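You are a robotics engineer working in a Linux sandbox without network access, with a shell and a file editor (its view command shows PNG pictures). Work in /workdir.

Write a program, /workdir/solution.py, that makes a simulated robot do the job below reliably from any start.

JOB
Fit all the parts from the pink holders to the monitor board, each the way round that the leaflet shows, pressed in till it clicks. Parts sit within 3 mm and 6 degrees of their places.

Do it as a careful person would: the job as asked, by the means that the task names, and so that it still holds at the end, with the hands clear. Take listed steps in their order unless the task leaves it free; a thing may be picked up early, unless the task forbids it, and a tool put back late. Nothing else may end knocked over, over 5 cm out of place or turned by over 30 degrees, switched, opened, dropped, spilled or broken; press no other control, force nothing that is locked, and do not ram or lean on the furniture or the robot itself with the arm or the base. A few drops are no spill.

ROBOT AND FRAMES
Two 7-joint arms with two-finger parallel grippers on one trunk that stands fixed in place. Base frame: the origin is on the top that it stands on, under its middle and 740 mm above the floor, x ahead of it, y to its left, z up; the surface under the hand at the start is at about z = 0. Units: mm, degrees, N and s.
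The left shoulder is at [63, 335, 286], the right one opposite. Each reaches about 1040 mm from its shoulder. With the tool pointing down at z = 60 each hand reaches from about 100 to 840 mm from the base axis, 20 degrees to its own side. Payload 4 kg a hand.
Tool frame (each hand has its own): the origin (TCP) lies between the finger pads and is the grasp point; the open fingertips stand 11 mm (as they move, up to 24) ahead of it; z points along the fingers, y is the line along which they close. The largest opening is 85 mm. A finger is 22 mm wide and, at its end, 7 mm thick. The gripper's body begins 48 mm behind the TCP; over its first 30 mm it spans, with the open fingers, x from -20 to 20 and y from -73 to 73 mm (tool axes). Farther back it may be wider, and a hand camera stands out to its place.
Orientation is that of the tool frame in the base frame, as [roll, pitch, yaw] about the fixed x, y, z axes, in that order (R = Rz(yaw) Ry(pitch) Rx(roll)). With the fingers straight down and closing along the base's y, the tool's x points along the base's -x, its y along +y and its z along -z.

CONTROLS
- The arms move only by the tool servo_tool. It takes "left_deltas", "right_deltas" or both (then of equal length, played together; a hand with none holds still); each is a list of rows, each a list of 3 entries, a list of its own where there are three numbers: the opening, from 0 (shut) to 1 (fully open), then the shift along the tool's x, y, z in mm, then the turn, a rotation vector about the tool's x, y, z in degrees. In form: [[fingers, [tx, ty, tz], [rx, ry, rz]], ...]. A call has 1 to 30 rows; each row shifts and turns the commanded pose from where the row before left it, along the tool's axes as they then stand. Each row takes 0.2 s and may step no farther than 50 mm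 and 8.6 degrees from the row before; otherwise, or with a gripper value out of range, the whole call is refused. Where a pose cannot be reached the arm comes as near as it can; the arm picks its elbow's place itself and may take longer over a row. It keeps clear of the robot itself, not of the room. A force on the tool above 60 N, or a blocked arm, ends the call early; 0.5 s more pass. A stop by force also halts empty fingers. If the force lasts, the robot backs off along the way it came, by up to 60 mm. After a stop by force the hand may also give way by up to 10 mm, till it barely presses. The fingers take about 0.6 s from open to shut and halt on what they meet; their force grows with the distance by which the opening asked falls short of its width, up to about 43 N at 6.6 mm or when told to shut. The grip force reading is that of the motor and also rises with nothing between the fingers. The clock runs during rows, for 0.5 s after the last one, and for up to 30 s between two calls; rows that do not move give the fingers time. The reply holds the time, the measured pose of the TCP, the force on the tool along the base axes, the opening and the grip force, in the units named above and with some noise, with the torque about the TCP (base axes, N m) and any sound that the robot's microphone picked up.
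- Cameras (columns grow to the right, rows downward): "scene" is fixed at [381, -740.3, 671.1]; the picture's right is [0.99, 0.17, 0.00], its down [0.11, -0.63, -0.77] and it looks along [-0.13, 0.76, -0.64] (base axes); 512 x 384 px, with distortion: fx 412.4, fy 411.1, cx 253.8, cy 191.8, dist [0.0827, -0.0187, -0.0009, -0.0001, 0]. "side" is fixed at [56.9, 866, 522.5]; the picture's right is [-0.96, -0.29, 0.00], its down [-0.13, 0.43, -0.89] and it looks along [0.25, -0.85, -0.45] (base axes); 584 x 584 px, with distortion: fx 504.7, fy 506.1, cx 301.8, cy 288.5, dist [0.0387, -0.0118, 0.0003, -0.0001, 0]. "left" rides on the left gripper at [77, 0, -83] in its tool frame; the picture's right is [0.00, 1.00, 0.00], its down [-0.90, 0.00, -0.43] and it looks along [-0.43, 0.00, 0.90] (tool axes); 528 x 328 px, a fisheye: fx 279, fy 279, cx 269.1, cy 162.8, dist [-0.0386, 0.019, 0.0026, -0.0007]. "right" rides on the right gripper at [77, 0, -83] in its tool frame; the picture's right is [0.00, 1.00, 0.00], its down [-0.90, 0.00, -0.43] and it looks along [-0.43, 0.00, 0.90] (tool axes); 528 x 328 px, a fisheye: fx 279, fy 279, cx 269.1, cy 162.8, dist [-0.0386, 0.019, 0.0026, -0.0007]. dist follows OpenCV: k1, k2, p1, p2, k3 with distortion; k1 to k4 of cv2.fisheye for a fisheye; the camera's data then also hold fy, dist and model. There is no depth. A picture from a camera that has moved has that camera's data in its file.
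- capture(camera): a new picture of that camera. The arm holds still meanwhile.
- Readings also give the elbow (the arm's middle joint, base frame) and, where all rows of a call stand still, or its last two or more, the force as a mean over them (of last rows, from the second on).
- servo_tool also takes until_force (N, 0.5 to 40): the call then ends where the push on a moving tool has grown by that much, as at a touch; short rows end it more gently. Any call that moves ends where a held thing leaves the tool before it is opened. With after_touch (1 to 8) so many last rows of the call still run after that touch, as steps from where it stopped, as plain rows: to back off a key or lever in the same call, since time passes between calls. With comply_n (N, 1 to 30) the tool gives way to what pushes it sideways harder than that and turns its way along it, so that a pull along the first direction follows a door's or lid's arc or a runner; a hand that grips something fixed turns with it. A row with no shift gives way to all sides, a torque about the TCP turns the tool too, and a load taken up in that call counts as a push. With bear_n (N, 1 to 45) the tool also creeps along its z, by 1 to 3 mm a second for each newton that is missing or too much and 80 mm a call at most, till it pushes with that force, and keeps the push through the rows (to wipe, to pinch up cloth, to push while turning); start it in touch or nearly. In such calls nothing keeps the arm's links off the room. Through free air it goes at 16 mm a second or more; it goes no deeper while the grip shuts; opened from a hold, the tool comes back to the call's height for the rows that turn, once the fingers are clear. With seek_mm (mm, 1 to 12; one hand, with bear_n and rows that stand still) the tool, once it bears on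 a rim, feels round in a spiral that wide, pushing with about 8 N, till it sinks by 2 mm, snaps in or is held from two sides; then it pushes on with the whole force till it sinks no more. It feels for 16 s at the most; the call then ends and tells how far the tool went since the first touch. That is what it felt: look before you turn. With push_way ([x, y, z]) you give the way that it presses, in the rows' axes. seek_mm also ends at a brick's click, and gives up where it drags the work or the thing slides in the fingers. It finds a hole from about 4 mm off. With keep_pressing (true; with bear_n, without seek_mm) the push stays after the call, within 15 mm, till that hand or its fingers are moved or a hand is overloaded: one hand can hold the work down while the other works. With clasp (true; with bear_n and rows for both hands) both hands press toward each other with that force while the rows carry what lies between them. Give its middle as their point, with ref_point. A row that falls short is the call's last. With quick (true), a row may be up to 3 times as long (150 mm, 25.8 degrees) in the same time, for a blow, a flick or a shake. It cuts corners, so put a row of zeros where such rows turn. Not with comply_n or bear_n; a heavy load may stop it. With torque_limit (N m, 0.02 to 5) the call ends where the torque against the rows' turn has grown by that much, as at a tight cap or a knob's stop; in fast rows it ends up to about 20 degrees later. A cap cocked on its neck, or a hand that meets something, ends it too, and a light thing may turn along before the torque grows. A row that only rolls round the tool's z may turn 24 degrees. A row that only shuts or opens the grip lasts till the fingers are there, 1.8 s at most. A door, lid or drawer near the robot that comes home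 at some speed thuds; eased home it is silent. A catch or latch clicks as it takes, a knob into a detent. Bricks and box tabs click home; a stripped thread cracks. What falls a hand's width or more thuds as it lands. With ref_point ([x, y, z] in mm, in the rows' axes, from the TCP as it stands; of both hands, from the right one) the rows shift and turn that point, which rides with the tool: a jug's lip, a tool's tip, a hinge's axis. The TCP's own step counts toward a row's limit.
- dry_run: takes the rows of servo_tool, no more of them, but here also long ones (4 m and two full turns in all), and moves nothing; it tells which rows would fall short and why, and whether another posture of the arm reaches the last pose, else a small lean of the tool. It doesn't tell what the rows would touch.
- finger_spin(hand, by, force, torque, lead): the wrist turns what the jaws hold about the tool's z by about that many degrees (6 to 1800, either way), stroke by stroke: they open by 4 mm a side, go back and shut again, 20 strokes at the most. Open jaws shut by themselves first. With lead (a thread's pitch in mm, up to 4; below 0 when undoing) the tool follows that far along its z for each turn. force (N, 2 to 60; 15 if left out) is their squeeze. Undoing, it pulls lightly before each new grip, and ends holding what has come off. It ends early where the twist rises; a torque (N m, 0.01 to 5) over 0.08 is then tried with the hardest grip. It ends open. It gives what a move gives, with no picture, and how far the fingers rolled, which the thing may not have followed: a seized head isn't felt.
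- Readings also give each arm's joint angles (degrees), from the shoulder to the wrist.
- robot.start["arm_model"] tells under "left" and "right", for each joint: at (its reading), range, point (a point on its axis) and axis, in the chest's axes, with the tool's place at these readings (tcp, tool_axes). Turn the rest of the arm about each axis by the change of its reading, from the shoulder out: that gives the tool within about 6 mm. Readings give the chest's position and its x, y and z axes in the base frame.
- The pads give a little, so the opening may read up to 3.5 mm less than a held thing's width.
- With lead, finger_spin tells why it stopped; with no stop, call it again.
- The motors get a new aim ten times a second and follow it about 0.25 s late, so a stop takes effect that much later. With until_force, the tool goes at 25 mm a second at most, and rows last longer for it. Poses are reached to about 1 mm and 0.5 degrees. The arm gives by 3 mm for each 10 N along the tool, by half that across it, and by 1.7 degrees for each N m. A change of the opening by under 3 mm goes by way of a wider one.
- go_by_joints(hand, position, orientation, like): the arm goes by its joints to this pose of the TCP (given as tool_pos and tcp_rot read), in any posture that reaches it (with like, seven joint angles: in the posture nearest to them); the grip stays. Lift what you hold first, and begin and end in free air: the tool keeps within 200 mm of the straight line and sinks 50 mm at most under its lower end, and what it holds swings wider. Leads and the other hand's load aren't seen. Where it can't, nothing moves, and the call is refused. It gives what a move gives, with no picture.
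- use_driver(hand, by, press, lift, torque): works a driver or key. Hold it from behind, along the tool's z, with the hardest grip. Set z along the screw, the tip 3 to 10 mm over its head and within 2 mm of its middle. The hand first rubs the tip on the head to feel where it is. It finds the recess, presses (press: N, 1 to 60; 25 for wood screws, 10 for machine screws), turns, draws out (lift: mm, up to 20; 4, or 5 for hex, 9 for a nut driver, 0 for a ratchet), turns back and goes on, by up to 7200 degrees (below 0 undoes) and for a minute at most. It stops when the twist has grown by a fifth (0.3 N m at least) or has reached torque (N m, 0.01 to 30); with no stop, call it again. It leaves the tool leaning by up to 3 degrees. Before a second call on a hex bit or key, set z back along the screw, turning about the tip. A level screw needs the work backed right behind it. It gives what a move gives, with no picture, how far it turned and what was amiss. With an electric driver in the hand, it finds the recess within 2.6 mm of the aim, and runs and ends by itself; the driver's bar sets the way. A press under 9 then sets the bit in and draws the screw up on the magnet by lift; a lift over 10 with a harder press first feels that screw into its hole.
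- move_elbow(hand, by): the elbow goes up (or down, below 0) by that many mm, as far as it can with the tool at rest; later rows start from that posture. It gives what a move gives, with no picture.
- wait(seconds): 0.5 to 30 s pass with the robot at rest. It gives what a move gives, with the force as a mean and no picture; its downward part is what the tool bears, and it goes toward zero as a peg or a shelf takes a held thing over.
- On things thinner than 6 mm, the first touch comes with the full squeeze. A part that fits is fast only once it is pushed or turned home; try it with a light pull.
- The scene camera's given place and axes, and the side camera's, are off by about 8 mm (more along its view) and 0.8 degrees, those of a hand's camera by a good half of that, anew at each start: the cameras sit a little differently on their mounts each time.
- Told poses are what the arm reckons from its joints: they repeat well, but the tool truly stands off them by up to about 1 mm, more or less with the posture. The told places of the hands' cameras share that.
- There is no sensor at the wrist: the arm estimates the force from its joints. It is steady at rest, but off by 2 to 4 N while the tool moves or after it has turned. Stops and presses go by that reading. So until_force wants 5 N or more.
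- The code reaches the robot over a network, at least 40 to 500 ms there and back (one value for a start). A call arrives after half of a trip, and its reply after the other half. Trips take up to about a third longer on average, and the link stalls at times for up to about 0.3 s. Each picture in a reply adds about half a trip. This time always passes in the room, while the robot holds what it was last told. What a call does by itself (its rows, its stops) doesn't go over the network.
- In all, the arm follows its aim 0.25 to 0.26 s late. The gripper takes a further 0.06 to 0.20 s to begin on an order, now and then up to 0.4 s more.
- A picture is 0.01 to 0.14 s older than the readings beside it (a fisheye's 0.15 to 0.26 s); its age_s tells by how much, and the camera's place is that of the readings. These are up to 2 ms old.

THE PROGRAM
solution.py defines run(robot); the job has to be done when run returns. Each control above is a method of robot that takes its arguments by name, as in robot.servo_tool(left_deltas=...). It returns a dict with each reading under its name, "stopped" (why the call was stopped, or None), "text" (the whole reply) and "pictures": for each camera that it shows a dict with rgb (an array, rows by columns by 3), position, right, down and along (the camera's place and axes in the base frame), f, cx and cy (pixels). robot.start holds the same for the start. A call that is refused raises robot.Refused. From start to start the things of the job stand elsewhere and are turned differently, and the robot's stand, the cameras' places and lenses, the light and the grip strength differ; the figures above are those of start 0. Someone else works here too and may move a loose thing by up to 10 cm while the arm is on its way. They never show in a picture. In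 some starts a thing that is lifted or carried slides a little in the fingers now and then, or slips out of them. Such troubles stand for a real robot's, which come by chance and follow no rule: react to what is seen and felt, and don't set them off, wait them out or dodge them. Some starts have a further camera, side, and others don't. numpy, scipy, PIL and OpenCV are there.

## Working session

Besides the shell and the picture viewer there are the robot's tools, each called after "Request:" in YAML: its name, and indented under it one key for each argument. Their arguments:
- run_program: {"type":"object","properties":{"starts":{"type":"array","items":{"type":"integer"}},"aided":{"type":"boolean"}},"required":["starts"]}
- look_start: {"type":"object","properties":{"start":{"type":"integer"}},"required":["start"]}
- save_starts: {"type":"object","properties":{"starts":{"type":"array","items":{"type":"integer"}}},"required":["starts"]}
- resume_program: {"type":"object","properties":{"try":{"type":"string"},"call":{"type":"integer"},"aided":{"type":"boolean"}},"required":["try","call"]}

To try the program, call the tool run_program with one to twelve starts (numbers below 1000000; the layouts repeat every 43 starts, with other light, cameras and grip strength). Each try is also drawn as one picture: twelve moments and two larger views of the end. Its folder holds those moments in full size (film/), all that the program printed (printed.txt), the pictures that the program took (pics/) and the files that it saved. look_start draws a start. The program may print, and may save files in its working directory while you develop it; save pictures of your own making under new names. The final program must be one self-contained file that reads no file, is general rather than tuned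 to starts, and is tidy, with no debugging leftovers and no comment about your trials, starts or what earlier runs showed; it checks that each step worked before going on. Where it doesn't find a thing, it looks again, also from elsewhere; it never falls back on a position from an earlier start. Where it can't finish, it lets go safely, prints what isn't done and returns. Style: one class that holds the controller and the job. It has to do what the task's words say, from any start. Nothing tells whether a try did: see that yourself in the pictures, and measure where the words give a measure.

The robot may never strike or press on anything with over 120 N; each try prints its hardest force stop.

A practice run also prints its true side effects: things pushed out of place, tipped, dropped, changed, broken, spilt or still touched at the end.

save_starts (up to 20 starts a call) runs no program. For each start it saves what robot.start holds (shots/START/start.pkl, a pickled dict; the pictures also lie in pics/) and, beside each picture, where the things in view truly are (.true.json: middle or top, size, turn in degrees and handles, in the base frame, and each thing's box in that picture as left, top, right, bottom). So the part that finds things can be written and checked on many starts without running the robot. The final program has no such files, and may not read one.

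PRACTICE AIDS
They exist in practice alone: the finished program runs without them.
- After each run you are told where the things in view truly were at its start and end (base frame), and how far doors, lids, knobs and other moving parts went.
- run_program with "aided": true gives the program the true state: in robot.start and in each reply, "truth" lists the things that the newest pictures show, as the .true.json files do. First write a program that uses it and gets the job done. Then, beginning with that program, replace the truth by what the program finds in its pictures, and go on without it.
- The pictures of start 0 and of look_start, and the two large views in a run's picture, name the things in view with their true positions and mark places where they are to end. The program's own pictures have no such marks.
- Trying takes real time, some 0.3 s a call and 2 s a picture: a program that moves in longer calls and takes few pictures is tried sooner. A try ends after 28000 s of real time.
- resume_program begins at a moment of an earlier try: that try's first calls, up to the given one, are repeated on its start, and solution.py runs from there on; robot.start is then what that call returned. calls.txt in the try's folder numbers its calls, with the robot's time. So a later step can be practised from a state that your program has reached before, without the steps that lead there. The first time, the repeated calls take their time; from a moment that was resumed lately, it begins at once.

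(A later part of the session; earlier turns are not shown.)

```bash
cd /workdir && cat src/d_vision.py
```

```text
# ---------------------------------------------------------------- pictures

def project(view, points):
    local = (points - view.pose[:3, 3]) @ view.pose[:3, :3]
    radius = np.hypot(local[..., 0], local[..., 1]) + 1e-9
    angle = np.arctan2(radius, local[..., 2])
    bent = angle * np.polyval([*view.dist[::-1], 1], angle * angle)
    return local[..., :2] * (bent / radius)[..., None] * view.focal + view.centre


def rays_of(view, pixels):
    offset = (pixels - view.centre) / view.focal
    bent = np.linalg.norm(offset, axis=-1, keepdims=True) + 1e-9
    angle = bent
    for _ in range(4):
        angle = bent / np.polyval([*view.dist[::-1], 1], angle * angle)
    return np.concatenate([offset / bent * np.sin(angle), np.cos(angle)], -1) @ view.pose[:3, :3].T


def sample(image, pixels, order=cv2.INTER_LINEAR):
    """The image's values at a 2D array of pixel positions; zero outside."""
    return cv2.remap(image, pixels.astype(np.float32), None, order)


def first_met(view, rays, things):
    """How far each ray goes till it meets the camera's own fingers or a (shape, pose) thing, and what material."""
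    nearest, material = np.full(len(rays), np.inf), np.zeros(len(rays), int)
    for shape, place in [view.fingers, *things]:
        eye, local = apply(inverse(place), view.pose[:3, 3]), rays @ place[:3, :3]
        passing = np.linalg.norm(np.cross(local, shape.centre - eye), axis=1)
        chosen = np.flatnonzero(passing < np.linalg.norm(shape.size) / 2)
        if len(chosen):
            distance, face = cast(shape, eye, local[chosen])
            nearer = distance < nearest[chosen]
            nearest[chosen[nearer]], material[chosen[nearer]] = distance[nearer], shape.material[face[nearer] // 3]
    return nearest, material


def colour_bins(rgb):
    """Sorts colours by brightness and by two colour differences, most finely near grey."""
    root = np.sqrt(np.clip(rgb, 0, 290) + 6)
    level = root.mean(-1)
    tint = np.clip(24 + 7.5 * np.arcsinh(np.diff(root) / level[..., None] / 0.15), 0, 47).astype(int)
    return (level.astype(int) * 48 + tint[..., 0]) * 48 + tint[..., 1]


@lru_cache(None)
def densities():
    """For each material, how likely each colour bin is under the room's light and shade."""
    random, count, rows = np.random.default_rng(0), 60000, []
    for colour, darkest, gloss in MATERIALS.values():
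        lit = colour * random.uniform(darkest, 1.25, (count, 1)) * random.normal(1, 0.02 + gloss / 800, (count, 3))
        bins = colour_bins(lit + random.exponential(1, (count, 1)) * gloss + random.normal(0, 2, (count, 3)))
        counts = np.bincount(bins, minlength=18 * 48 * 48).reshape(18, 48, 48)
        rows.append(ndimage.gaussian_filter(counts / count, 0.7).ravel())
    return np.array(rows, np.float32)


def belief(own, other):
    """From -1 (surely the other density's colour) to 1 (surely its own)."""
    return (own - other) / (own + other + 2e-5)


def tints(rgb):
    """The logs of red and of blue over green, and the brightness, of a picture's well-lit pixels."""
    pixels = cv2.blur(np.float32(rgb), (3, 3))[::3, ::3].reshape(-1, 3) + 1
    pixels = pixels[(pixels[:, 1] > 55) & (pixels.max(1) < 250)]
    return np.log(pixels[:, ::2] / pixels[:, 1:2]), pixels[:, 1]


def table_tint(rgb):
    """The table's tint in a wide view: the bluest of the common pale ones."""
    counts = ndimage.gaussian_filter(np.histogram2d(*tints(rgb)[0].T, 80, [(-0.4, 0.4)] * 2)[0], 1)
    peaks = np.argwhere((counts == ndimage.maximum_filter(counts, 7)) & (counts > 0.15 * counts.max()))
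    return peaks[np.argmax(peaks @ (-1, 1))] * 0.01 - 0.395


def table_colour(rgb, tint):
    """The colour of the lit table in a picture, or None where too little of it shows."""
    own, brightness = tints(rgb)
    chosen = np.abs(own - tint).max(1) < 0.04
    if chosen.sum() < 500:
        return None
    return np.exp(np.insert(np.median(own[chosen], 0), 1, 0)) * np.percentile(brightness[chosen], 70)


# ---------------------------------------------------------------- fitting a model's edges

LEVEL = 5, 5, 0.01, 0.01, 0.01, 10


def find_edges(view, shape, place, reach, things=(), step=1.5):
    """Looks across each visible edge of the placed shape, up to reach pixels, for the edge in the picture.

    Gives the edges' points, their offsets in pixels, the offsets' change per mm of shift, and their strengths.
    """
    eye = view.pose[:3, 3]
    local_eye = apply(inverse(place), eye)
    points, along = outline(shape, local_eye, step)
    points, along = apply(place, points), along @ place[:3, :3].T
    pixels = project(view, points)
    tangent = project(view, points + 0.1 * along) - pixels
    across = unit(tangent[:, ::-1] * [1, -1])
    distance = np.linalg.norm(points - eye, axis=1)
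    rays = rays_of(view, pixels[:, None] + np.array([-2.2, -0.4, 0.4, 2.2])[:, None] * across[:, None]).reshape(-1, 3)
    face = cast(shape, local_eye, rays @ place[:3, :3])[1].reshape(-1, 4)
    material = np.where(face < 0, -1, shape.material[face // 3])
    keep = cast(shape, local_eye, unit(points - eye) @ place[:3, :3])[0] > distance - 0.08
    crease = (face[:, 1] % 3 != face[:, 2] % 3) & (face[:, 0] == face[:, 1]) & (face[:, 2] == face[:, 3])
    keep &= (material[:, 1] != material[:, 2]) | crease
    keep &= first_met(view, rays, things)[0].reshape(-1, 4).min(1) > distance - 2
    keep &= np.linalg.norm(tangent, axis=1) * distance > 0.03 * view.focal[0]
    keep &= (pixels > 6).all(1) & (pixels < np.array(view.rgb.shape[1::-1]) - 7).all(1)
    points, pixels, across, material = points[keep], pixels[keep], across[keep], material[keep]
    if not len(points):
        return points, np.zeros(0), points, np.zeros(0)
    steps = np.arange(-reach - 0.75, reach + 0.76, 0.25)
    profile = sample(view.smooth, pixels[:, None] + steps[:, None] * across[:, None], cv2.INTER_CUBIC)
    change = profile[:, 4:] - profile[:, :-4]
    strength = np.linalg.norm(change, axis=2)
    colours = np.sqrt([colour for colour, _, _ in MATERIALS.values()])
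    expected = unit(colours[material[:, 2]] - colours[material[:, 1]])
    known = (material[:, 1:3] >= 0).all(1) & (material[:, 1] != material[:, 2])
    known &= (material[:, 1:3] != SILVER).all(1)
    strength *= np.where(known[:, None], np.clip((unit(change) * expected[:, None]).sum(2) + 0.5, 0.1, 1), 1)
    steps, rows = steps[2:-2], np.arange(len(points))
    peaks = (strength[:, 1:-1] >= strength[:, :-2]) & (strength[:, 1:-1] >= strength[:, 2:])
    best = 1 + (strength[:, 1:-1] * peaks * (1 - 0.5 * (steps[1:-1] / reach) ** 2)).argmax(1)
    before, peak, after = (strength[rows, best + k] for k in (-1, 0, 1))
    offset = steps[best] + 0.125 * np.clip((before - after) / (before - 2 * peak + after - 1e-9), -1, 1)
    slope = np.stack([((project(view, points + 0.1 * axis) - pixels) * across).sum(1) * 10 for axis in np.eye(3)], 1)
    return points, offset, slope, np.clip(peak * peaks[rows, best - 1] / 0.7 - 0.2, 0, 1)


def robust_solve(matrix, wanted, weight, scale, spread, so_far):
    """Least squares that shrugs off rows beyond the scale; so_far + result is held near zero by the spread."""
    result, prior = np.zeros(len(spread)), 1 / np.asarray(spread, float) ** 2
    for _ in range(8):
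        weighted = matrix.T * weight / (1 + ((matrix @ result - wanted) / scale) ** 2)
        result = np.linalg.solve(weighted @ matrix + np.diag(prior), weighted @ wanted - prior * so_far)
    return result


def fit_edges(views, shape, place, spread, reaches=(2.5, 2, 1.5), things=(), step=1.5, axes=np.eye(3)):
    """Refines a pose, and tells what share of the model's edges then lies on edges of the pictures.

    The spread says how far the pose may shift along and turn about the axes. With several views each may
    be a little out of place, as the arm's true pose depends on its posture.
    """
    frame = np.kron(np.eye(2), axes)
    spread = np.r_[spread, np.full(3 * len(views), 0.25 if len(views) > 1 else 1e-3)]
    total, share = np.zeros(len(spread)), 0.0
    for reach in reaches:
        pivot, rows, wanted, weight = apply(place, shape.centre), [], [], []
        for index, view in enumerate(views):
            own = slice(6 + 3 * index, 9 + 3 * index)
            points, offset, slope, strength = find_edges(view, shape, pose(total[own]) @ place, reach, things, step)
            rows.append(np.c_[np.c_[slope, np.radians(np.cross(points - pivot, slope))] @ frame,
                              np.zeros((len(points), 3 * len(views)))])
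            rows[-1][:, own] = slope
            wanted.append(offset)
            weight.append(strength)
        rows, wanted, weight = np.vstack(rows), np.concatenate(wanted), np.concatenate(weight)
        change = robust_solve(rows, wanted, weight, reach / 3, spread, total)
        total += change
        place = pose(pivot + axes @ change[:3], axes @ change[3:6]) @ pose(-pivot) @ place
        share = (weight * np.exp(-((rows @ change - wanted) / 0.7) ** 2)).sum() / (len(weight) + 10)
    return place, share


# ---------------------------------------------------------------- searching for a part's pose

@lru_cache(None)
def surface(kind, step):
    """A part's surface points, and from which of 300 directions no other bit of the part hides each."""
    shape = model(kind)
    result = skin(shape, step * math.sqrt(shape.area) / 20)
    result.directions = sphere(300).astype(np.float32)
    rays = result.directions[:, None] + np.zeros_like(result.normals)
    rays += result.normals * np.maximum(0, 0.1 - (rays * result.normals).sum(2, keepdims=True))
    origins = (result.points + 0.05 * result.normals + np.zeros_like(rays)).reshape(-1, 3)
    result.shown = np.isinf(cast(shape, origins, rays.reshape(-1, 3))[0]).reshape(300, -1) * result.area
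    return result


def beliefs(view, points, materials, things):
    """For a grid of points, the belief that each material shows there and not what is known to lie behind.

    The table's layer stands for the holders too. Also tells which of the points the view can see.
    """
    offsets, pixels = points - view.pose[:3, 3], project(view, points)
    nearest, behind = (found.reshape(points.shape[:2]) for found in first_met(view, unit(offsets).reshape(-1, 3), things))
    seen = sample(np.ones(view.rgb.shape[:2], np.float32), pixels) > 0.99
    seen &= ndimage.minimum_filter(nearest, 3) > np.linalg.norm(offsets, axis=2) - 3
    bins, density = colour_bins(sample(view.rgb, pixels, cv2.INTER_CUBIC)), densities()
    bare = background = density[list({TABLE, PINK} - materials)].max(0)[bins]
    for shift in ((0, 0), (0, 2), (0, -2), (2, 0), (-2, 0)):
        background = np.maximum(background, density[np.roll(behind, shift, (0, 1)), bins])
    layers = np.zeros((len(NAMES), *bins.shape), np.float32)
    layers[TABLE] = seen & (belief(bare, density[WHITE][bins]) > 0.6)
    for index in materials:
        others = density[list(materials - {index})].sum(0)
        layers[index] = seen * belief(density[index][bins], np.maximum(background, 0.3 * others[bins]))
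    return layers, seen


def make_patch(view, kind, place, things):
    """The beliefs in a part's materials over a square cut from a view, looking straight at a place."""
    shape, eye = model(kind), view.pose[:3, 3]
    along, scale = unit(place - eye), math.dist(place, eye) / view.focal[0]
    right = unit(np.cross(view.pose[:3, 1], along))
    axes = np.array([right, np.cross(along, right), along])
    half = int((np.linalg.norm(shape.size) / 2 + 16) / scale)
    grid = np.dstack(np.meshgrid(*[np.arange(-half, half + 1)] * 2))
    layers, seen = beliefs(view, place + scale * grid @ axes[:2], set(shape.material), things)
    lens = np.array([[view.focal[0], 0, half], [0, view.focal[0], half], [0, 0, 1]])
    return SimpleNamespace(eye=eye, lens=lens @ np.c_[axes, -axes @ eye], layers=layers - np.float32(0.15) * seen)


def colour_scores(patches, kind, places, step):
    """For each pose, over how much of the part its colours agree with the patches, less where they don't."""
    shape, points = model(kind), surface(kind, step)
    corners = np.c_[points.points, np.ones(len(points.points))].T.astype(np.float32)
    shiny = points.material == SILVER
    score = np.zeros(len(places))
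    for patch in patches:
        size = patch.layers.shape[1]
        toward = unit(np.einsum('ni,nij->nj', patch.eye - apply(places, shape.centre), places[:, :3, :3]))
        toward = toward.astype(np.float32)
        weight = np.maximum(0, toward @ points.normals.T) * points.shown[(toward @ points.directions.T).argmax(1)]
        weight[:, shiny] *= np.clip(2 * places[:, 2, :3] @ points.normals[shiny].T, 0.1, 1)
        u, v, depth = np.swapaxes((patch.lens @ places).astype(np.float32), 0, 1) @ corners
        v = np.clip(v / depth, 0, size - 1) + (points.material * size).astype(np.float32)
        score += (weight * cv2.remap(patch.layers.reshape(-1, size), u / depth, v, cv2.INTER_LINEAR)).sum(1)
    return score / len(patches) / shape.area


def climb(score, places, pivot, spread, rounds, axes=np.eye(3), count=30):
    """Improves each pose by random trials that narrow round the best of them."""
    random = np.random.default_rng(0)
    for width in np.geomspace(1, 0.2, rounds):
        twists = random.normal(size=(len(places) * count, 6)) * spread * width @ np.kron(np.eye(2), axes).T
        twists[::count] = 0
        trials = np.repeat(places, count, 0)
        centres = apply(trials, pivot)
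        trials[:, :3, :3] = Rotation.from_rotvec(twists[:, 3:], degrees=True).as_matrix() @ trials[:, :3, :3]
        trials[:, :3, 3] = centres + twists[:, :3] - trials[:, :3, :3] @ pivot
        scores = score(trials).reshape(-1, count)
        places = trials[np.arange(len(places)) * count + scores.argmax(1)]
    return places, scores.max(1)


def distinct(kind, places, scores, count):
    """The best few poses that look clearly different."""
    places, chosen = places[np.argsort(-scores)], []
    while len(places) and len(chosen) < count:
        chosen.append(places[0])
        agreeing = (places[:, :3, :3] * places[0, :3, :3]).sum(1)
        along = 1 if kind in ROUND else np.abs(agreeing[:, 0]) if kind in EITHER_WAY else agreeing[:, 0]
        places = places[np.minimum(agreeing[:, 2], along) < 0.92]
    return np.array(chosen)


def turns_with(ups):
    """Orientations that point each of these directions of a part up, at every 15 degrees about the vertical."""
    angles = [(spin, -math.atan2(math.hypot(x, y), z), -math.atan2(y, x)) for x, y, z in ups for spin in np.arange(24) * np.pi / 12]
    turns = np.tile(np.eye(4), (len(angles), 1, 1))
    turns[:, :3, :3] = Rotation.from_euler('ZYZ', angles).as_matrix()
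    return turns


@lru_cache(None)
def hull(kind):
    points = shell(SHAPES[kind], 6)
    return points[ConvexHull(points).vertices]


@lru_cache(None)
def resting_turns(kind):
    """The orientations in which a part can rest on a flat surface."""
    planes, centre, ups = ConvexHull(hull(kind)).equations, model(kind).centre, [np.array([0, 0, 1])]
    for normal, offset in zip(planes[:, :3], planes[:, 3]):
        foot = centre - (normal @ centre + offset) * normal
        if (planes @ [*foot, 1]).max() < 0.3 and (ups @ -normal).max() < 0.99:
            ups.append(-normal)
    return turns_with(ups)


def lowest(kind, places):
    return (places[..., 2, :3] @ hull(kind).T).min(-1) + places[..., 2, 3]


def search_pose(views, kind, near, floors, things, leaning):
    """The part that best explains the views near a place, whichever way up; a good fit has a quality near 1.

    It rests at one of the heights given as floors or, where leaning is allowed, anyhow between them.
    """
    shape = model(kind)
    patches = [make_patch(view, kind, near, things) for view in views]

    def scorer(step, slack):
        def score(trials):
            low = lowest(kind, trials)
            astray = np.maximum(0, np.maximum(min(floors) - low, low - max(floors)) - slack)
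            return colour_scores(patches, kind, trials, step) - 0.03 * astray
        return score

    coarse, fine = scorer(3.2, 4), scorer(1.2, 1)
    places = resting_turns(kind).copy()
    places[:, :2, 3] = near[:2] - places[:, :2, :3] @ shape.centre
    places[:, 2, 3] = -lowest(kind, places)
    shifts = np.array([pose(shift) for shift in itertools.product(*[np.linspace(-9, 9, 5)] * 2, floors)])
    scores = np.array([coarse(shift @ places) for shift in shifts])
    places = distinct(kind, shifts[scores.argmax(0)] @ places, scores.max(0), 30)
    places, scores = climb(coarse, places, shape.centre, (2, 2, 0, 0, 0, 7), 4)
    places, scores = climb(fine, distinct(kind, places, scores, 10), shape.centre, (1, 1, 0, 0, 0, 4), 4)
    finalists = [(place, LEVEL, 0.06) for place in distinct(kind, places, scores, 5)]
    if leaning:
        centre, places = apply(places[scores.argmax()], shape.centre), turns_with(sphere(110))
        places[:, :3, 3] = centre - places[:, :3, :3] @ shape.centre
        places = np.vstack([distinct(kind, places, coarse(places), 30), [place for place, _, _ in finalists]])
        places, scores = climb(coarse, places, shape.centre, (2, 2, 2, 7, 7, 7), 6)
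        places, scores = climb(fine, distinct(kind, places, scores, 6), shape.centre, (0.8, 0.8, 0.8, 4, 4, 4), 8)
        places = [*distinct(kind, places, scores, 4), finalists[0][0]]
        finalists += [(place, (5, 5, 5, 15, 15, 15), 0) for place in places]
    results = []
    for place, spread, bonus in finalists:
        place, share = fit_edges(views, shape, place, spread, things=things)
        results.append(SimpleNamespace(kind=kind, place=place, quality=fine(place[None])[0] + share + bonus, edges=share))
    return max(results, key=lambda part: part.quality)


def track(views, kind, place, spread, things, axes=np.eye(3)):
    """The part that best explains the views close to a pose where it is expected."""
    shape = model(kind)
    patches = [make_patch(view, kind, apply(place, shape.centre), things) for view in views]
    found = climb(lambda trials: colour_scores(patches, kind, trials, 1.2), np.array([place] * 3), shape.centre, spread, 7, axes)
    results = []
    for start, bonus in ((place, 0.08), (found[0][found[1].argmax()], 0)):
        fitted, share = fit_edges(views, shape, start, spread, (3, 2, 1.5), things, axes=axes)
        quality = colour_scores(patches, kind, fitted[None], 1.2)[0] + share + bonus
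        results.append(SimpleNamespace(kind=kind, place=fitted, quality=quality, edges=share))
    return max(results, key=lambda part: part.quality)


def pin_spin(views, place):
    """How far a buzzer at about this pose is turned about its axis, by the bright tips of its pins."""
    angles, steps = np.radians(np.arange(180)), np.arange(-64, 65) / 4
    pins = 6.4 * np.c_[np.cos(angles), np.sin(angles)]
    shifts = np.array(list(itertools.product(np.arange(-20, 21) / 4, repeat=2)))[:, None]
    plane, support = np.dstack([*np.meshgrid(steps, steps), np.full((len(steps),) * 2, 0.5)]), 0
    ring = cv2.circle(np.zeros((19, 19), np.uint8), (9, 9), 9, 1)
    for view in views:
        grey = cv2.GaussianBlur(sample(view.smooth.mean(2), project(view, apply(place, plane)), cv2.INTER_CUBIC), (0, 0), 1.5)
        spots = np.maximum(0.01, grey - ndimage.percentile_filter(grey, 75, footprint=ring))
        first, second = (np.sqrt(np.abs(sample(spots, 4 * (shifts + side * pins - steps[0])))) for side in (1, -1))
        support = support + (first * second * np.exp(-(shifts ** 2).sum(2) / 60)).max(0)
    return float(ndimage.gaussian_filter1d(support, 2, mode='wrap').argmax())
```

```bash
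cd /workdir && cat src/f_plan.py
```

```text
# ---------------------------------------------------------------- routes

TRAVEL_FLOOR = 62
ARM_GIRTH = 52 * np.array([(1, 0, 0), (-1, 0, 0), (0, 1, 0), (0, -1, 0), (0, 0, -1)])
# From roomy to tight: margin beside the fingers, opening beyond the part's width, and the cost of so little room.
FITS = (3, 14, 0), (2, 8, 0.25), (1, 4, 1.2)


def room_among(things):
    """Height maps of the things: as they are, for gripping beside them, and for travelling over them."""
    heights = height_map(things)
    tall = widened(heights * (heights > 290), 8)
    return SimpleNamespace(heights=heights, nearby=ndimage.maximum_filter(heights, 81),
                           gripping=[np.maximum(tall, widened(heights, margin)) for margin, _, _ in FITS],
                           travel=np.maximum(widened(heights, 6) + 6, TRAVEL_FLOOR))


def arm_is_clear(arm, room):
    return clearance(room.travel, (arm[:, :, None] + ARM_GIRTH).reshape(len(arm), -1, 3)) > 0


def clear_postures(hand, tool, room):
    joints, costs = postures(hand, tool)
    clear = arm_is_clear(arm_at(hand, joints)[1], room) if len(joints) else []
    return joints[clear], costs[clear]


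def lifted(tool, points, room):
    """The tool's pose raised till its points are free to travel."""
    return pose((0, 0, max(0, 5 - clearance(room.travel, apply(tool, points))))) @ tool


def joint_gap(first, second):
    return np.abs(first - second).max(-1)


def postures_over(hand, above, below, room):
    """The postures at the upper pose from which the hand can go straight to the lower one, with their costs."""
    (joints, costs), (lower, lower_costs) = clear_postures(hand, above, room), clear_postures(hand, below, room)
    onward = np.where(joint_gap(joints[:, None], lower) < 30, lower_costs, np.inf).min(1, initial=np.inf)
    costs = np.maximum(costs, onward)
    order = np.argsort(costs)[:np.isfinite(costs).sum()]
    return joints[order], costs[order]


def hop_is_clear(hand, first, second, points, room):
    """Whether the arm may go from one (joints, tool pose) to another with all joints turning evenly.

    An arm that begins too near to something may do so, as long as it draws away.
    """
    tools, arm = arm_at(hand, np.linspace(first[0], second[0], int(joint_gap(first[0], second[0]) / 1.5) + 3))
    path = tools[:, :3, 3]
    path += np.linspace(first[1][:3, 3] - path[0], 0, len(path))
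    if path[:, 2].min() < path[[0, -1], 2].min() - 35:
        return False
    if np.linalg.norm(path - np.linspace(path[0], path[-1], len(path)), axis=1).max() > 175:
        return False
    girth = arm[:, :, None] + ARM_GIRTH
    hits = (girth[..., 2] < height_at(room.travel, girth)).sum((1, 2))
    if hits[hits.argmin():].any() or hits.max() > hits[0] + 2 * bool(hits[0]):
        return False
    return clearance(room.travel, apply(tools[1:], points)).min() > 0


def plan_route(hand, start, goal, below, points, room, refused, strays):
    """The (joints, tool pose) stops on a short, low and clear way from the start to the goal pose, or None.

    The strays are changes of the joints that lead from either end of the way to further stops worth trying.
    """
    ends, end_costs = postures_over(hand, goal, below, room)
    chosen = []
    for index, joints in enumerate(ends):
        if len(chosen) < 6 and all(joint_gap(joints, ends[other]) > 30 for other in chosen):
            chosen.append(index)
    if not chosen:
        return None
    ends = ends[chosen]
    stops, tolls = [start] + [(joints, goal) for joints in ends], [0, *(60 * end_costs[chosen])]
    wanted = [(start[0], start[1])] + [(joints, goal) for joints in ends[:3]]
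    for end, share in itertools.product(ends[:3], (0.25, 0.5, 0.75)):
        joints = start[0] + share * (end - start[0])
        wanted.append((joints, lifted(arm_at(hand, joints)[0][0], points, room)))
    wanted += [(like, yawed(yaw, (x, y * SIDES[hand], 130)) @ DOWN) for like in (start[0], ends[0])
               for x, y in ((300, 130), (330, 400)) for yaw in range(0, 360, 90)]
    for like, swing in itertools.product((start[0], ends[0]), (15, 40)):
        straight = np.array([swing, 12, 0, 130, like[4], math.copysign(12, like[5]), like[6]])
        wanted.append((straight, arm_at(hand, straight)[0][0]))
    for index, stray in enumerate(strays):
        joints = (start[0] if index % 2 else ends[index // 2 % len(ends)]) + stray
        wanted.append((joints, lifted(arm_at(hand, joints)[0][0], points, room)))
    for (like, tool), rise in itertools.product(wanted, (15, 70, 180)):
        tool = pose((0, 0, rise)) @ tool
        joints, costs = clear_postures(hand, tool, room)
        if len(joints) and tool[2, 3] < 520 and tool[0, 3] > 0:
            stops.append((joints[(joint_gap(joints, like) + 10 * costs).argmin()], tool))
            tolls.append(30 + max(0, tool[2, 3] - max(start[1][2, 3], goal[2, 3])))
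    joints = np.array([stop[0] for stop in stops])
    still_to_go = (joint_gap(joints[:, None], ends) + tolls[1:len(ends) + 1]).min(1)
    still_to_go[1:len(ends) + 1] = 0
    queue, reached = [(0, 0, [0])], set()
    while queue:
        _, cost, route = heapq.heappop(queue)
        last = route[-1]
        if last in reached or len(route) == 2 and any(joint_gap(joints[last], other) < 8 for other in refused):
            continue
        if last and not hop_is_clear(hand, stops[route[-2]], stops[last], points, room):
            continue
        if 1 <= last <= len(ends):
            return [stops[index] for index in route[1:]]
        reached.add(last)
        for index, total in enumerate(cost + joint_gap(joints, joints[last]) + tolls):
            if index not in reached:
                heapq.heappush(queue, (total + still_to_go[index], total, route + [index]))
    return None


def plan_views(hand, joints, point, room, things, turn):
    """Three tool poses from which a hand's camera sees a point from different sides, and their cost."""
    options, outward = [], unit((point - shoulder(hand)) * (1, 1, 0))
    for yaw, aside, lean in itertools.product(range(0, 360, 30), (-80, -40, 0, 40, 80), (0, 22)):
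        tool = pose(turn=lean * np.cross((0, 0, 1), outward)) @ yawed(yaw + turn) @ DOWN
        sight = tool[:3, :3] @ yawed(aside)[:3, :3] @ (-0.5, 0, 0.866)
        tool[:3, 3] = point - 195 * sight - tool[:3, :3] @ CAMERA
        rise = lifted(tool, hand_points(FULL_OPENING, 12), room)[2, 3] - tool[2, 3]
        tool[2, 3] += rise
        eye = apply(tool, CAMERA)
        hidden = any(cast(shape, apply(inverse(place), eye), unit(point - eye)[None] @ place[:3, :3])[0][0]
                     < math.dist(point, eye) - 25 for shape, place in things)
        reachable, costs = clear_postures(hand, tool, room) if rise < 50 and not hidden else ([], [])
        if len(reachable):
            cost = 0.3 * costs[0] + rise / 30 + lean / 40 + (abs(sight[2] + 0.84) / 0.12) ** 2
            options.append((tool, reachable[0], cost, unit(sight * (1, 1, 0))))
    if len(options) < 3:
        return [], np.inf
    tools, stances, costs, sides = (np.array(column) for column in zip(*options))
    chosen, total = [], 0
    for _ in range(3):
        costs_now = costs + joint_gap(stances, joints) / 120
        index = costs_now.argmin()
        chosen.append(tools[index])
        total, joints = total + costs_now[index], stances[index]
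        costs = costs + 3 * np.maximum(0, sides @ sides[index]) ** 2 + 0.3 * (1 + sides @ sides[index])
    return chosen, total


# ---------------------------------------------------------------- grips

def symmetry(kind):
    return 24 if kind in ROUND else 2 if kind in EITHER_WAY else 1


@lru_cache(None)
def grips(kind):
    """The ways to hold a part, grouped by how the tool is turned in the part's frame.

    A group's shifts lead, in the tool's axes, from the part's centre to the TCP. A grip costs little where
    the pads touch a wide patch, well inside their edges and over the part's axis.
    """
    shape, groups = model(kind), []
    points, step = shell(shape.solids, 1) - shape.centre, 1 if min(shape.size) < 6 else 1.5
    sideways = [(yawed(heading), 0) for heading in range(0, 360 // symmetry(kind), 90)]
    endways = [(pose(turn=(roll, 0, 0)), 1) for roll in (90, -90) if kind not in FLAT + ('buzzer',)]
    for (frame, toll), lean in itertools.product(sideways + endways, np.arange(-180, 180, 7.5)):
        tool = pose(shape.centre) @ frame @ pose(turn=(0, lean, 0)) @ DOWN
        local = points @ tool[:3, :3]
        width = 2 * local[:, 1].max()
        face = min((local[side * local[:, 1] > width / 2 - 0.25] for side in (1, -1)), key=len) * (1, 0, 1)
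        face = face[np.linspace(0, len(face) - 1, min(len(face), 157)).astype(int)]
        reach, first = min(np.abs(face[:, 0]).max() + 9, 22), face[:, 2].min() - tip(width)
        shifts = np.array(list(itertools.product(spaced(-reach, reach, 1.3 * step), [0], first + np.arange(1, 28, step))))
        pad = face - shifts[:, None]
        inside = np.minimum(11 - np.abs(pad[..., 0]), tip(width) - pad[..., 2])
        weight = np.clip(inside / 1.5, 1e-9, 1)
        weight /= weight.sum(1, keepdims=True)
        middle = weight @ face
        spread = np.sqrt(np.maximum(0, weight @ (face ** 2).sum(1) - (middle ** 2).sum(1)))
        lever = np.linalg.norm((middle @ tool[:3, :3].T)[:, :2], axis=1)
        costs = (0.04 * np.maximum(0, 8 - inside.max(1)) ** 2 + 3 / (spread + 0.5) + 1.5 * (lever / (spread + 1)) ** 2
                 + 0.3 * ((middle - shifts)[:, 0] / 11) ** 2 + width / 80 + toll)
        keep = (inside.max(1) > 1.2) & (costs < 5 + toll) & (local[:, 2].min() - shifts[:, 2] > tip(width) - 48)
        if keep.any():
            groups.append(SimpleNamespace(tool=tool, lean=lean, width=width, shifts=shifts[keep], costs=costs[keep]))
    return groups


def way_out(tool):
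    """The direction nearest to straight up in which the open fingers slide off a part."""
    return unit((0, 0, 1) - tool[2, 1] * tool[:3, 1])


def opening_for(width, extra):
    return min(FULL_OPENING, math.ceil(width + extra))


def carrying(width):
    """The opening to ask for that holds a part without flinging it out."""
    return max(width - 3.5, 4.6) if width > 6 else 0


def finger_room(tool, width, shifts, room):
    """For each shift of a tool pose, the cost of the room round the hand and the opening that fits there."""
    costs, openings, offsets = np.full(len(shifts), np.inf), np.zeros(len(shifts)), shifts @ tool[:3, :3].T
    steps = (0,) if abs(tool[2, 1]) < 0.1 else (0, 10, 25)

    def gaps(points, heights, chosen):
        points = np.vstack([apply(tool, points) + step * way_out(tool) for step in steps])
        points = points[points[:, 2] + offsets[:, 2].min() < height_at(room.nearby, points) + 3]
        return clearance(heights, points + offsets[chosen, None])

    shut = gaps(pad_points(width), room.gripping[-1], slice(None))
    for (_, extra, toll), heights in zip(FITS, room.gripping):
        chosen, opening = np.flatnonzero(np.isinf(costs) & (shut > 0.7)), opening_for(width, extra)
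        if len(chosen):
            gap = np.minimum(shut[chosen], gaps(hand_points(opening, 4), heights, chosen))
            costs[chosen] = np.where(gap > 0.7, toll + 0.1 * np.maximum(0, 2.5 - gap) ** 2, np.inf)
            openings[chosen] = opening
    return costs, openings


def pose_above(tool, points, room):
    """The pose from which the fingers come down on a part, and to which they go back."""
    above = tool
    for _ in range(3):
        above = pose(way_out(tool) * (lifted(above, points, room)[2, 3] - above[2, 3]) / way_out(tool)[2]) @ above
    return above


def hold_costs(tool, width, shifts, room):
    """By hand and shift, what it costs to come down to a tool pose and to go up again; and the openings."""
    tight, openings = finger_room(tool, width, shifts, room)
    awkward = np.full(len(SIDES), np.inf)
    if np.isfinite(tight).any():
        below = tool @ pose(np.median(shifts[tight < tight.min() + 1], 0))
        above = pose((0, 0, 20)) @ pose_above(below, hand_points(opening_for(width, 14), 12), room)
        if above[2, 3] - below[2, 3] < 150:
            awkward = [postures_over(hand, above, below, room)[1].min(initial=np.inf) for hand in SIDES]
    return tight + 0.3 * np.array(awkward)[:, None], openings


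def equivalent(place, count):
    return np.array([place @ yawed(angle) for angle in range(0, 360, 360 // count)])


def sits(part, seat, height=3):
    """Whether a part stands in its socket the right way round, no higher than so much above its seat."""
    askew = min(angle_between(part.place, place) for place in equivalent(seat, 90 if part.kind in ROUND else symmetry(part.kind)))
    offset = apply(part.place, model(part.kind).centre) - apply(seat, model(part.kind).centre)
    return askew < 3 + height and np.linalg.norm(offset[:2]) < 0.5 + height / 2 and abs(offset[2]) < height


def leaning_cost(tools, steepest, dislike):
    """The cost of a tool's tilt, and of the slant of the line along which its fingers close."""
    tilt, slant = np.degrees([np.arccos(np.clip(-tools[..., 2, 2], -1, 1)), np.arcsin(np.minimum(1, np.abs(tools[..., 2, 1])))])
    return np.where((tilt < steepest) & (slant < 35), (tilt / dislike) ** 2 + (slant / 20) ** 2, np.inf)


def site(kind, place, room, steepest, dislike, unknown_spin=False):
    """What it costs to hold a part at a place with the tool tilted by no more than the steepest angle.

    The costs of a group of grips, by equivalent pose of the part, hand and shift, are worked out on demand.
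    With an unknown spin, the place has to suit the part however its pins turn out to stand.
    """
    groups, places = grips(kind), equivalent(place, symmetry(kind))
    tools = places @ np.array([group.tool for group in groups])[:, None]
    leaning = leaning_cost(tools, steepest, dislike)

    @lru_cache(None)
    def costs(index):
        group = groups[index]
        total = np.full((len(places), len(SIDES), len(group.shifts)), np.inf)
        openings = np.zeros((len(places), len(group.shifts)))
        for variant in np.flatnonzero(np.isfinite(leaning[index])):
            total[variant], openings[variant] = hold_costs(tools[index, variant], group.width, group.shifts, room)
        if unknown_spin:
            total = np.minimum(*np.split(total, 2)).max(0)
        return total + leaning[index, :, None, None], openings

    return SimpleNamespace(places=places, least=leaning.min(1), costs=costs)


def plan_grip(kind, source, target, tolls, limit=14):
    """The best grip that suits two sites, or None. The tolls are further costs by hand and group."""
    groups, best = grips(kind), None
    bounds = source.least + target.least + tolls.min(0) + [group.costs.min() for group in groups]
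    for index in np.argsort(bounds):
        if bounds[index] + 0.3 > limit:
            break
        group, (taking, openings) = groups[index], source.costs(index)
        if np.isinf(taking).all():
            continue
        giving = target.costs(index)[0]
        total = taking.min(0) + giving.min(0) + group.costs + tolls[:, index, None]
        if total.min() < limit:
            limit, (side, shift) = total.min(), np.unravel_index(total.argmin(), total.shape)
            first, second = taking[:, side, shift].argmin(), giving[:, side, shift].argmin()
            best = SimpleNamespace(
                kind=kind, cost=limit, hand=list(SIDES)[side], key=(side, index), width=group.width,
                tool=group.tool @ pose(group.shifts[shift]), opening=openings[first, shift],
                source=source.places[first], target=target.places[second])
    return best


def free_spots(bench, room, near, count):
    """Places on the bare bench with room all round, the roomiest and nearest first."""
    grid = bench_grid(2.5)
    space = 2.5 * ndimage.distance_transform_edt(np.pad(bench & (height_at(room.heights, grid) == 0), 1))[1:-1, 1:-1]
    score = np.minimum(space, 70) - 0.04 * np.linalg.norm(grid - near, axis=2) - 0.2 * np.maximum(0, 200 - grid[..., 0])
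    spots = []
    for _ in range(count):
        spots.append(grid.reshape(-1, 3)[score.argmax()])
        score[np.linalg.norm(grid - spots[-1], axis=2) < 110] = -1e3
    return spots


def resting_places(kind, spots):
    """Poses in which a part could be put down at these spots, the upright ones first.

    A flat part may also be let go on its edge, leaning so that it tips onto its pins.
    """
    turns = resting_turns(kind)[::2]
    turns = turns[(turns[:, 2, 2] > -0.2) & ((turns[:, 2, 2] < 0.99) | (kind not in TOP_HEAVY))]
    turns = distinct(kind, turns, turns[:, 2, 2], 60)
    if kind in FLAT:
        leaning = turns_with([(x, y, 0.27) for x, y in ((1, 0), (-1, 0), (0, 1), (0, -1))])
        turns = np.vstack([turns[turns[:, 2, 2] > 0.6], leaning[::2]])
    places = np.array([pose(spot - turn[:3, :3] @ model(kind).centre) @ turn for turn in turns for spot in spots])
    places[:, 2, 3] -= lowest(kind, places)
    return places


def plan_detour(kind, source, seat, tolls, places, room):
    """A grip that moves a part to one of the places: if it can be, to one from which a grip reaches the seat."""
    best, least, found = None, np.inf, 0
    for place in places:
        rest = site(kind, place, room, 63, 50)
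        first = plan_grip(kind, source, rest, tolls)
        if first:
            second = plan_grip(kind, rest, seat, 0 * tolls) if seat else first
            total = first.cost + 1.5 * (second.cost if second else 50)
            best, least = (first, total) if total < least else (best, least)
            found += second is not None
        if found == 6:
            break
    return best


def plan_touch(point, way, leans, room):
    """The hand and the tool pose at which the shut fingertips best bear on a point and can go a way on; or None."""
    best, least = None, np.inf
    for yaw, lean in itertools.product(range(0, 360, 30), leans):
        turn = yawed(yaw) @ pose(turn=(0, lean, 0)) @ DOWN
        tool = pose(point) @ turn @ pose((11 * np.sign(round(turn[2, 0], 3)), 0, -tip(1)))
        costs = np.max([hold_costs(pose(share * way + (0, 0, 1)) @ tool, 0, np.zeros((1, 3)), room)[0][:, 0]
                        for share in (0, 0.5, 1)], 0) + leaning_cost(tool, 70, 40)
        if costs.min() < least:
            best, least = (list(SIDES)[costs.argmin()], tool), costs.min()
    return best


def ways_to_drag(part, bench, room, random):
    """The level shifts along which a part can slide, those that lead to most room first."""
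    points = apply(part.place, shell(SHAPES[part.kind], 3))
    ways = np.array([apply(yawed(yaw), (length, 0, 0)) for yaw in range(0, 360, 20) for length in (20, 45)])
    around = points.mean(0) + ways[:, None] + sphere(600) * 90
    cells = np.clip((around[..., :2] - bench_grid(2.5)[0, 0, :2]) / 2.5, 0, np.subtract(bench.shape, 1)).astype(int)
    hindrance = np.sqrt(np.minimum(height_at(room.heights, around), 100)) + 10 * ~bench[cells[..., 0], cells[..., 1]]
    crowding = (hindrance / (10 + 90 * np.linalg.norm(sphere(600)[:, :2], axis=1)) ** 2).sum(1)
    return [way for way in ways[np.argsort(crowding * random.uniform(1, 1.1, len(ways)))]
            if clearance(room.heights, points + np.linspace(0.3, 1, 8)[:, None, None] * way).min() > -1.5]
```

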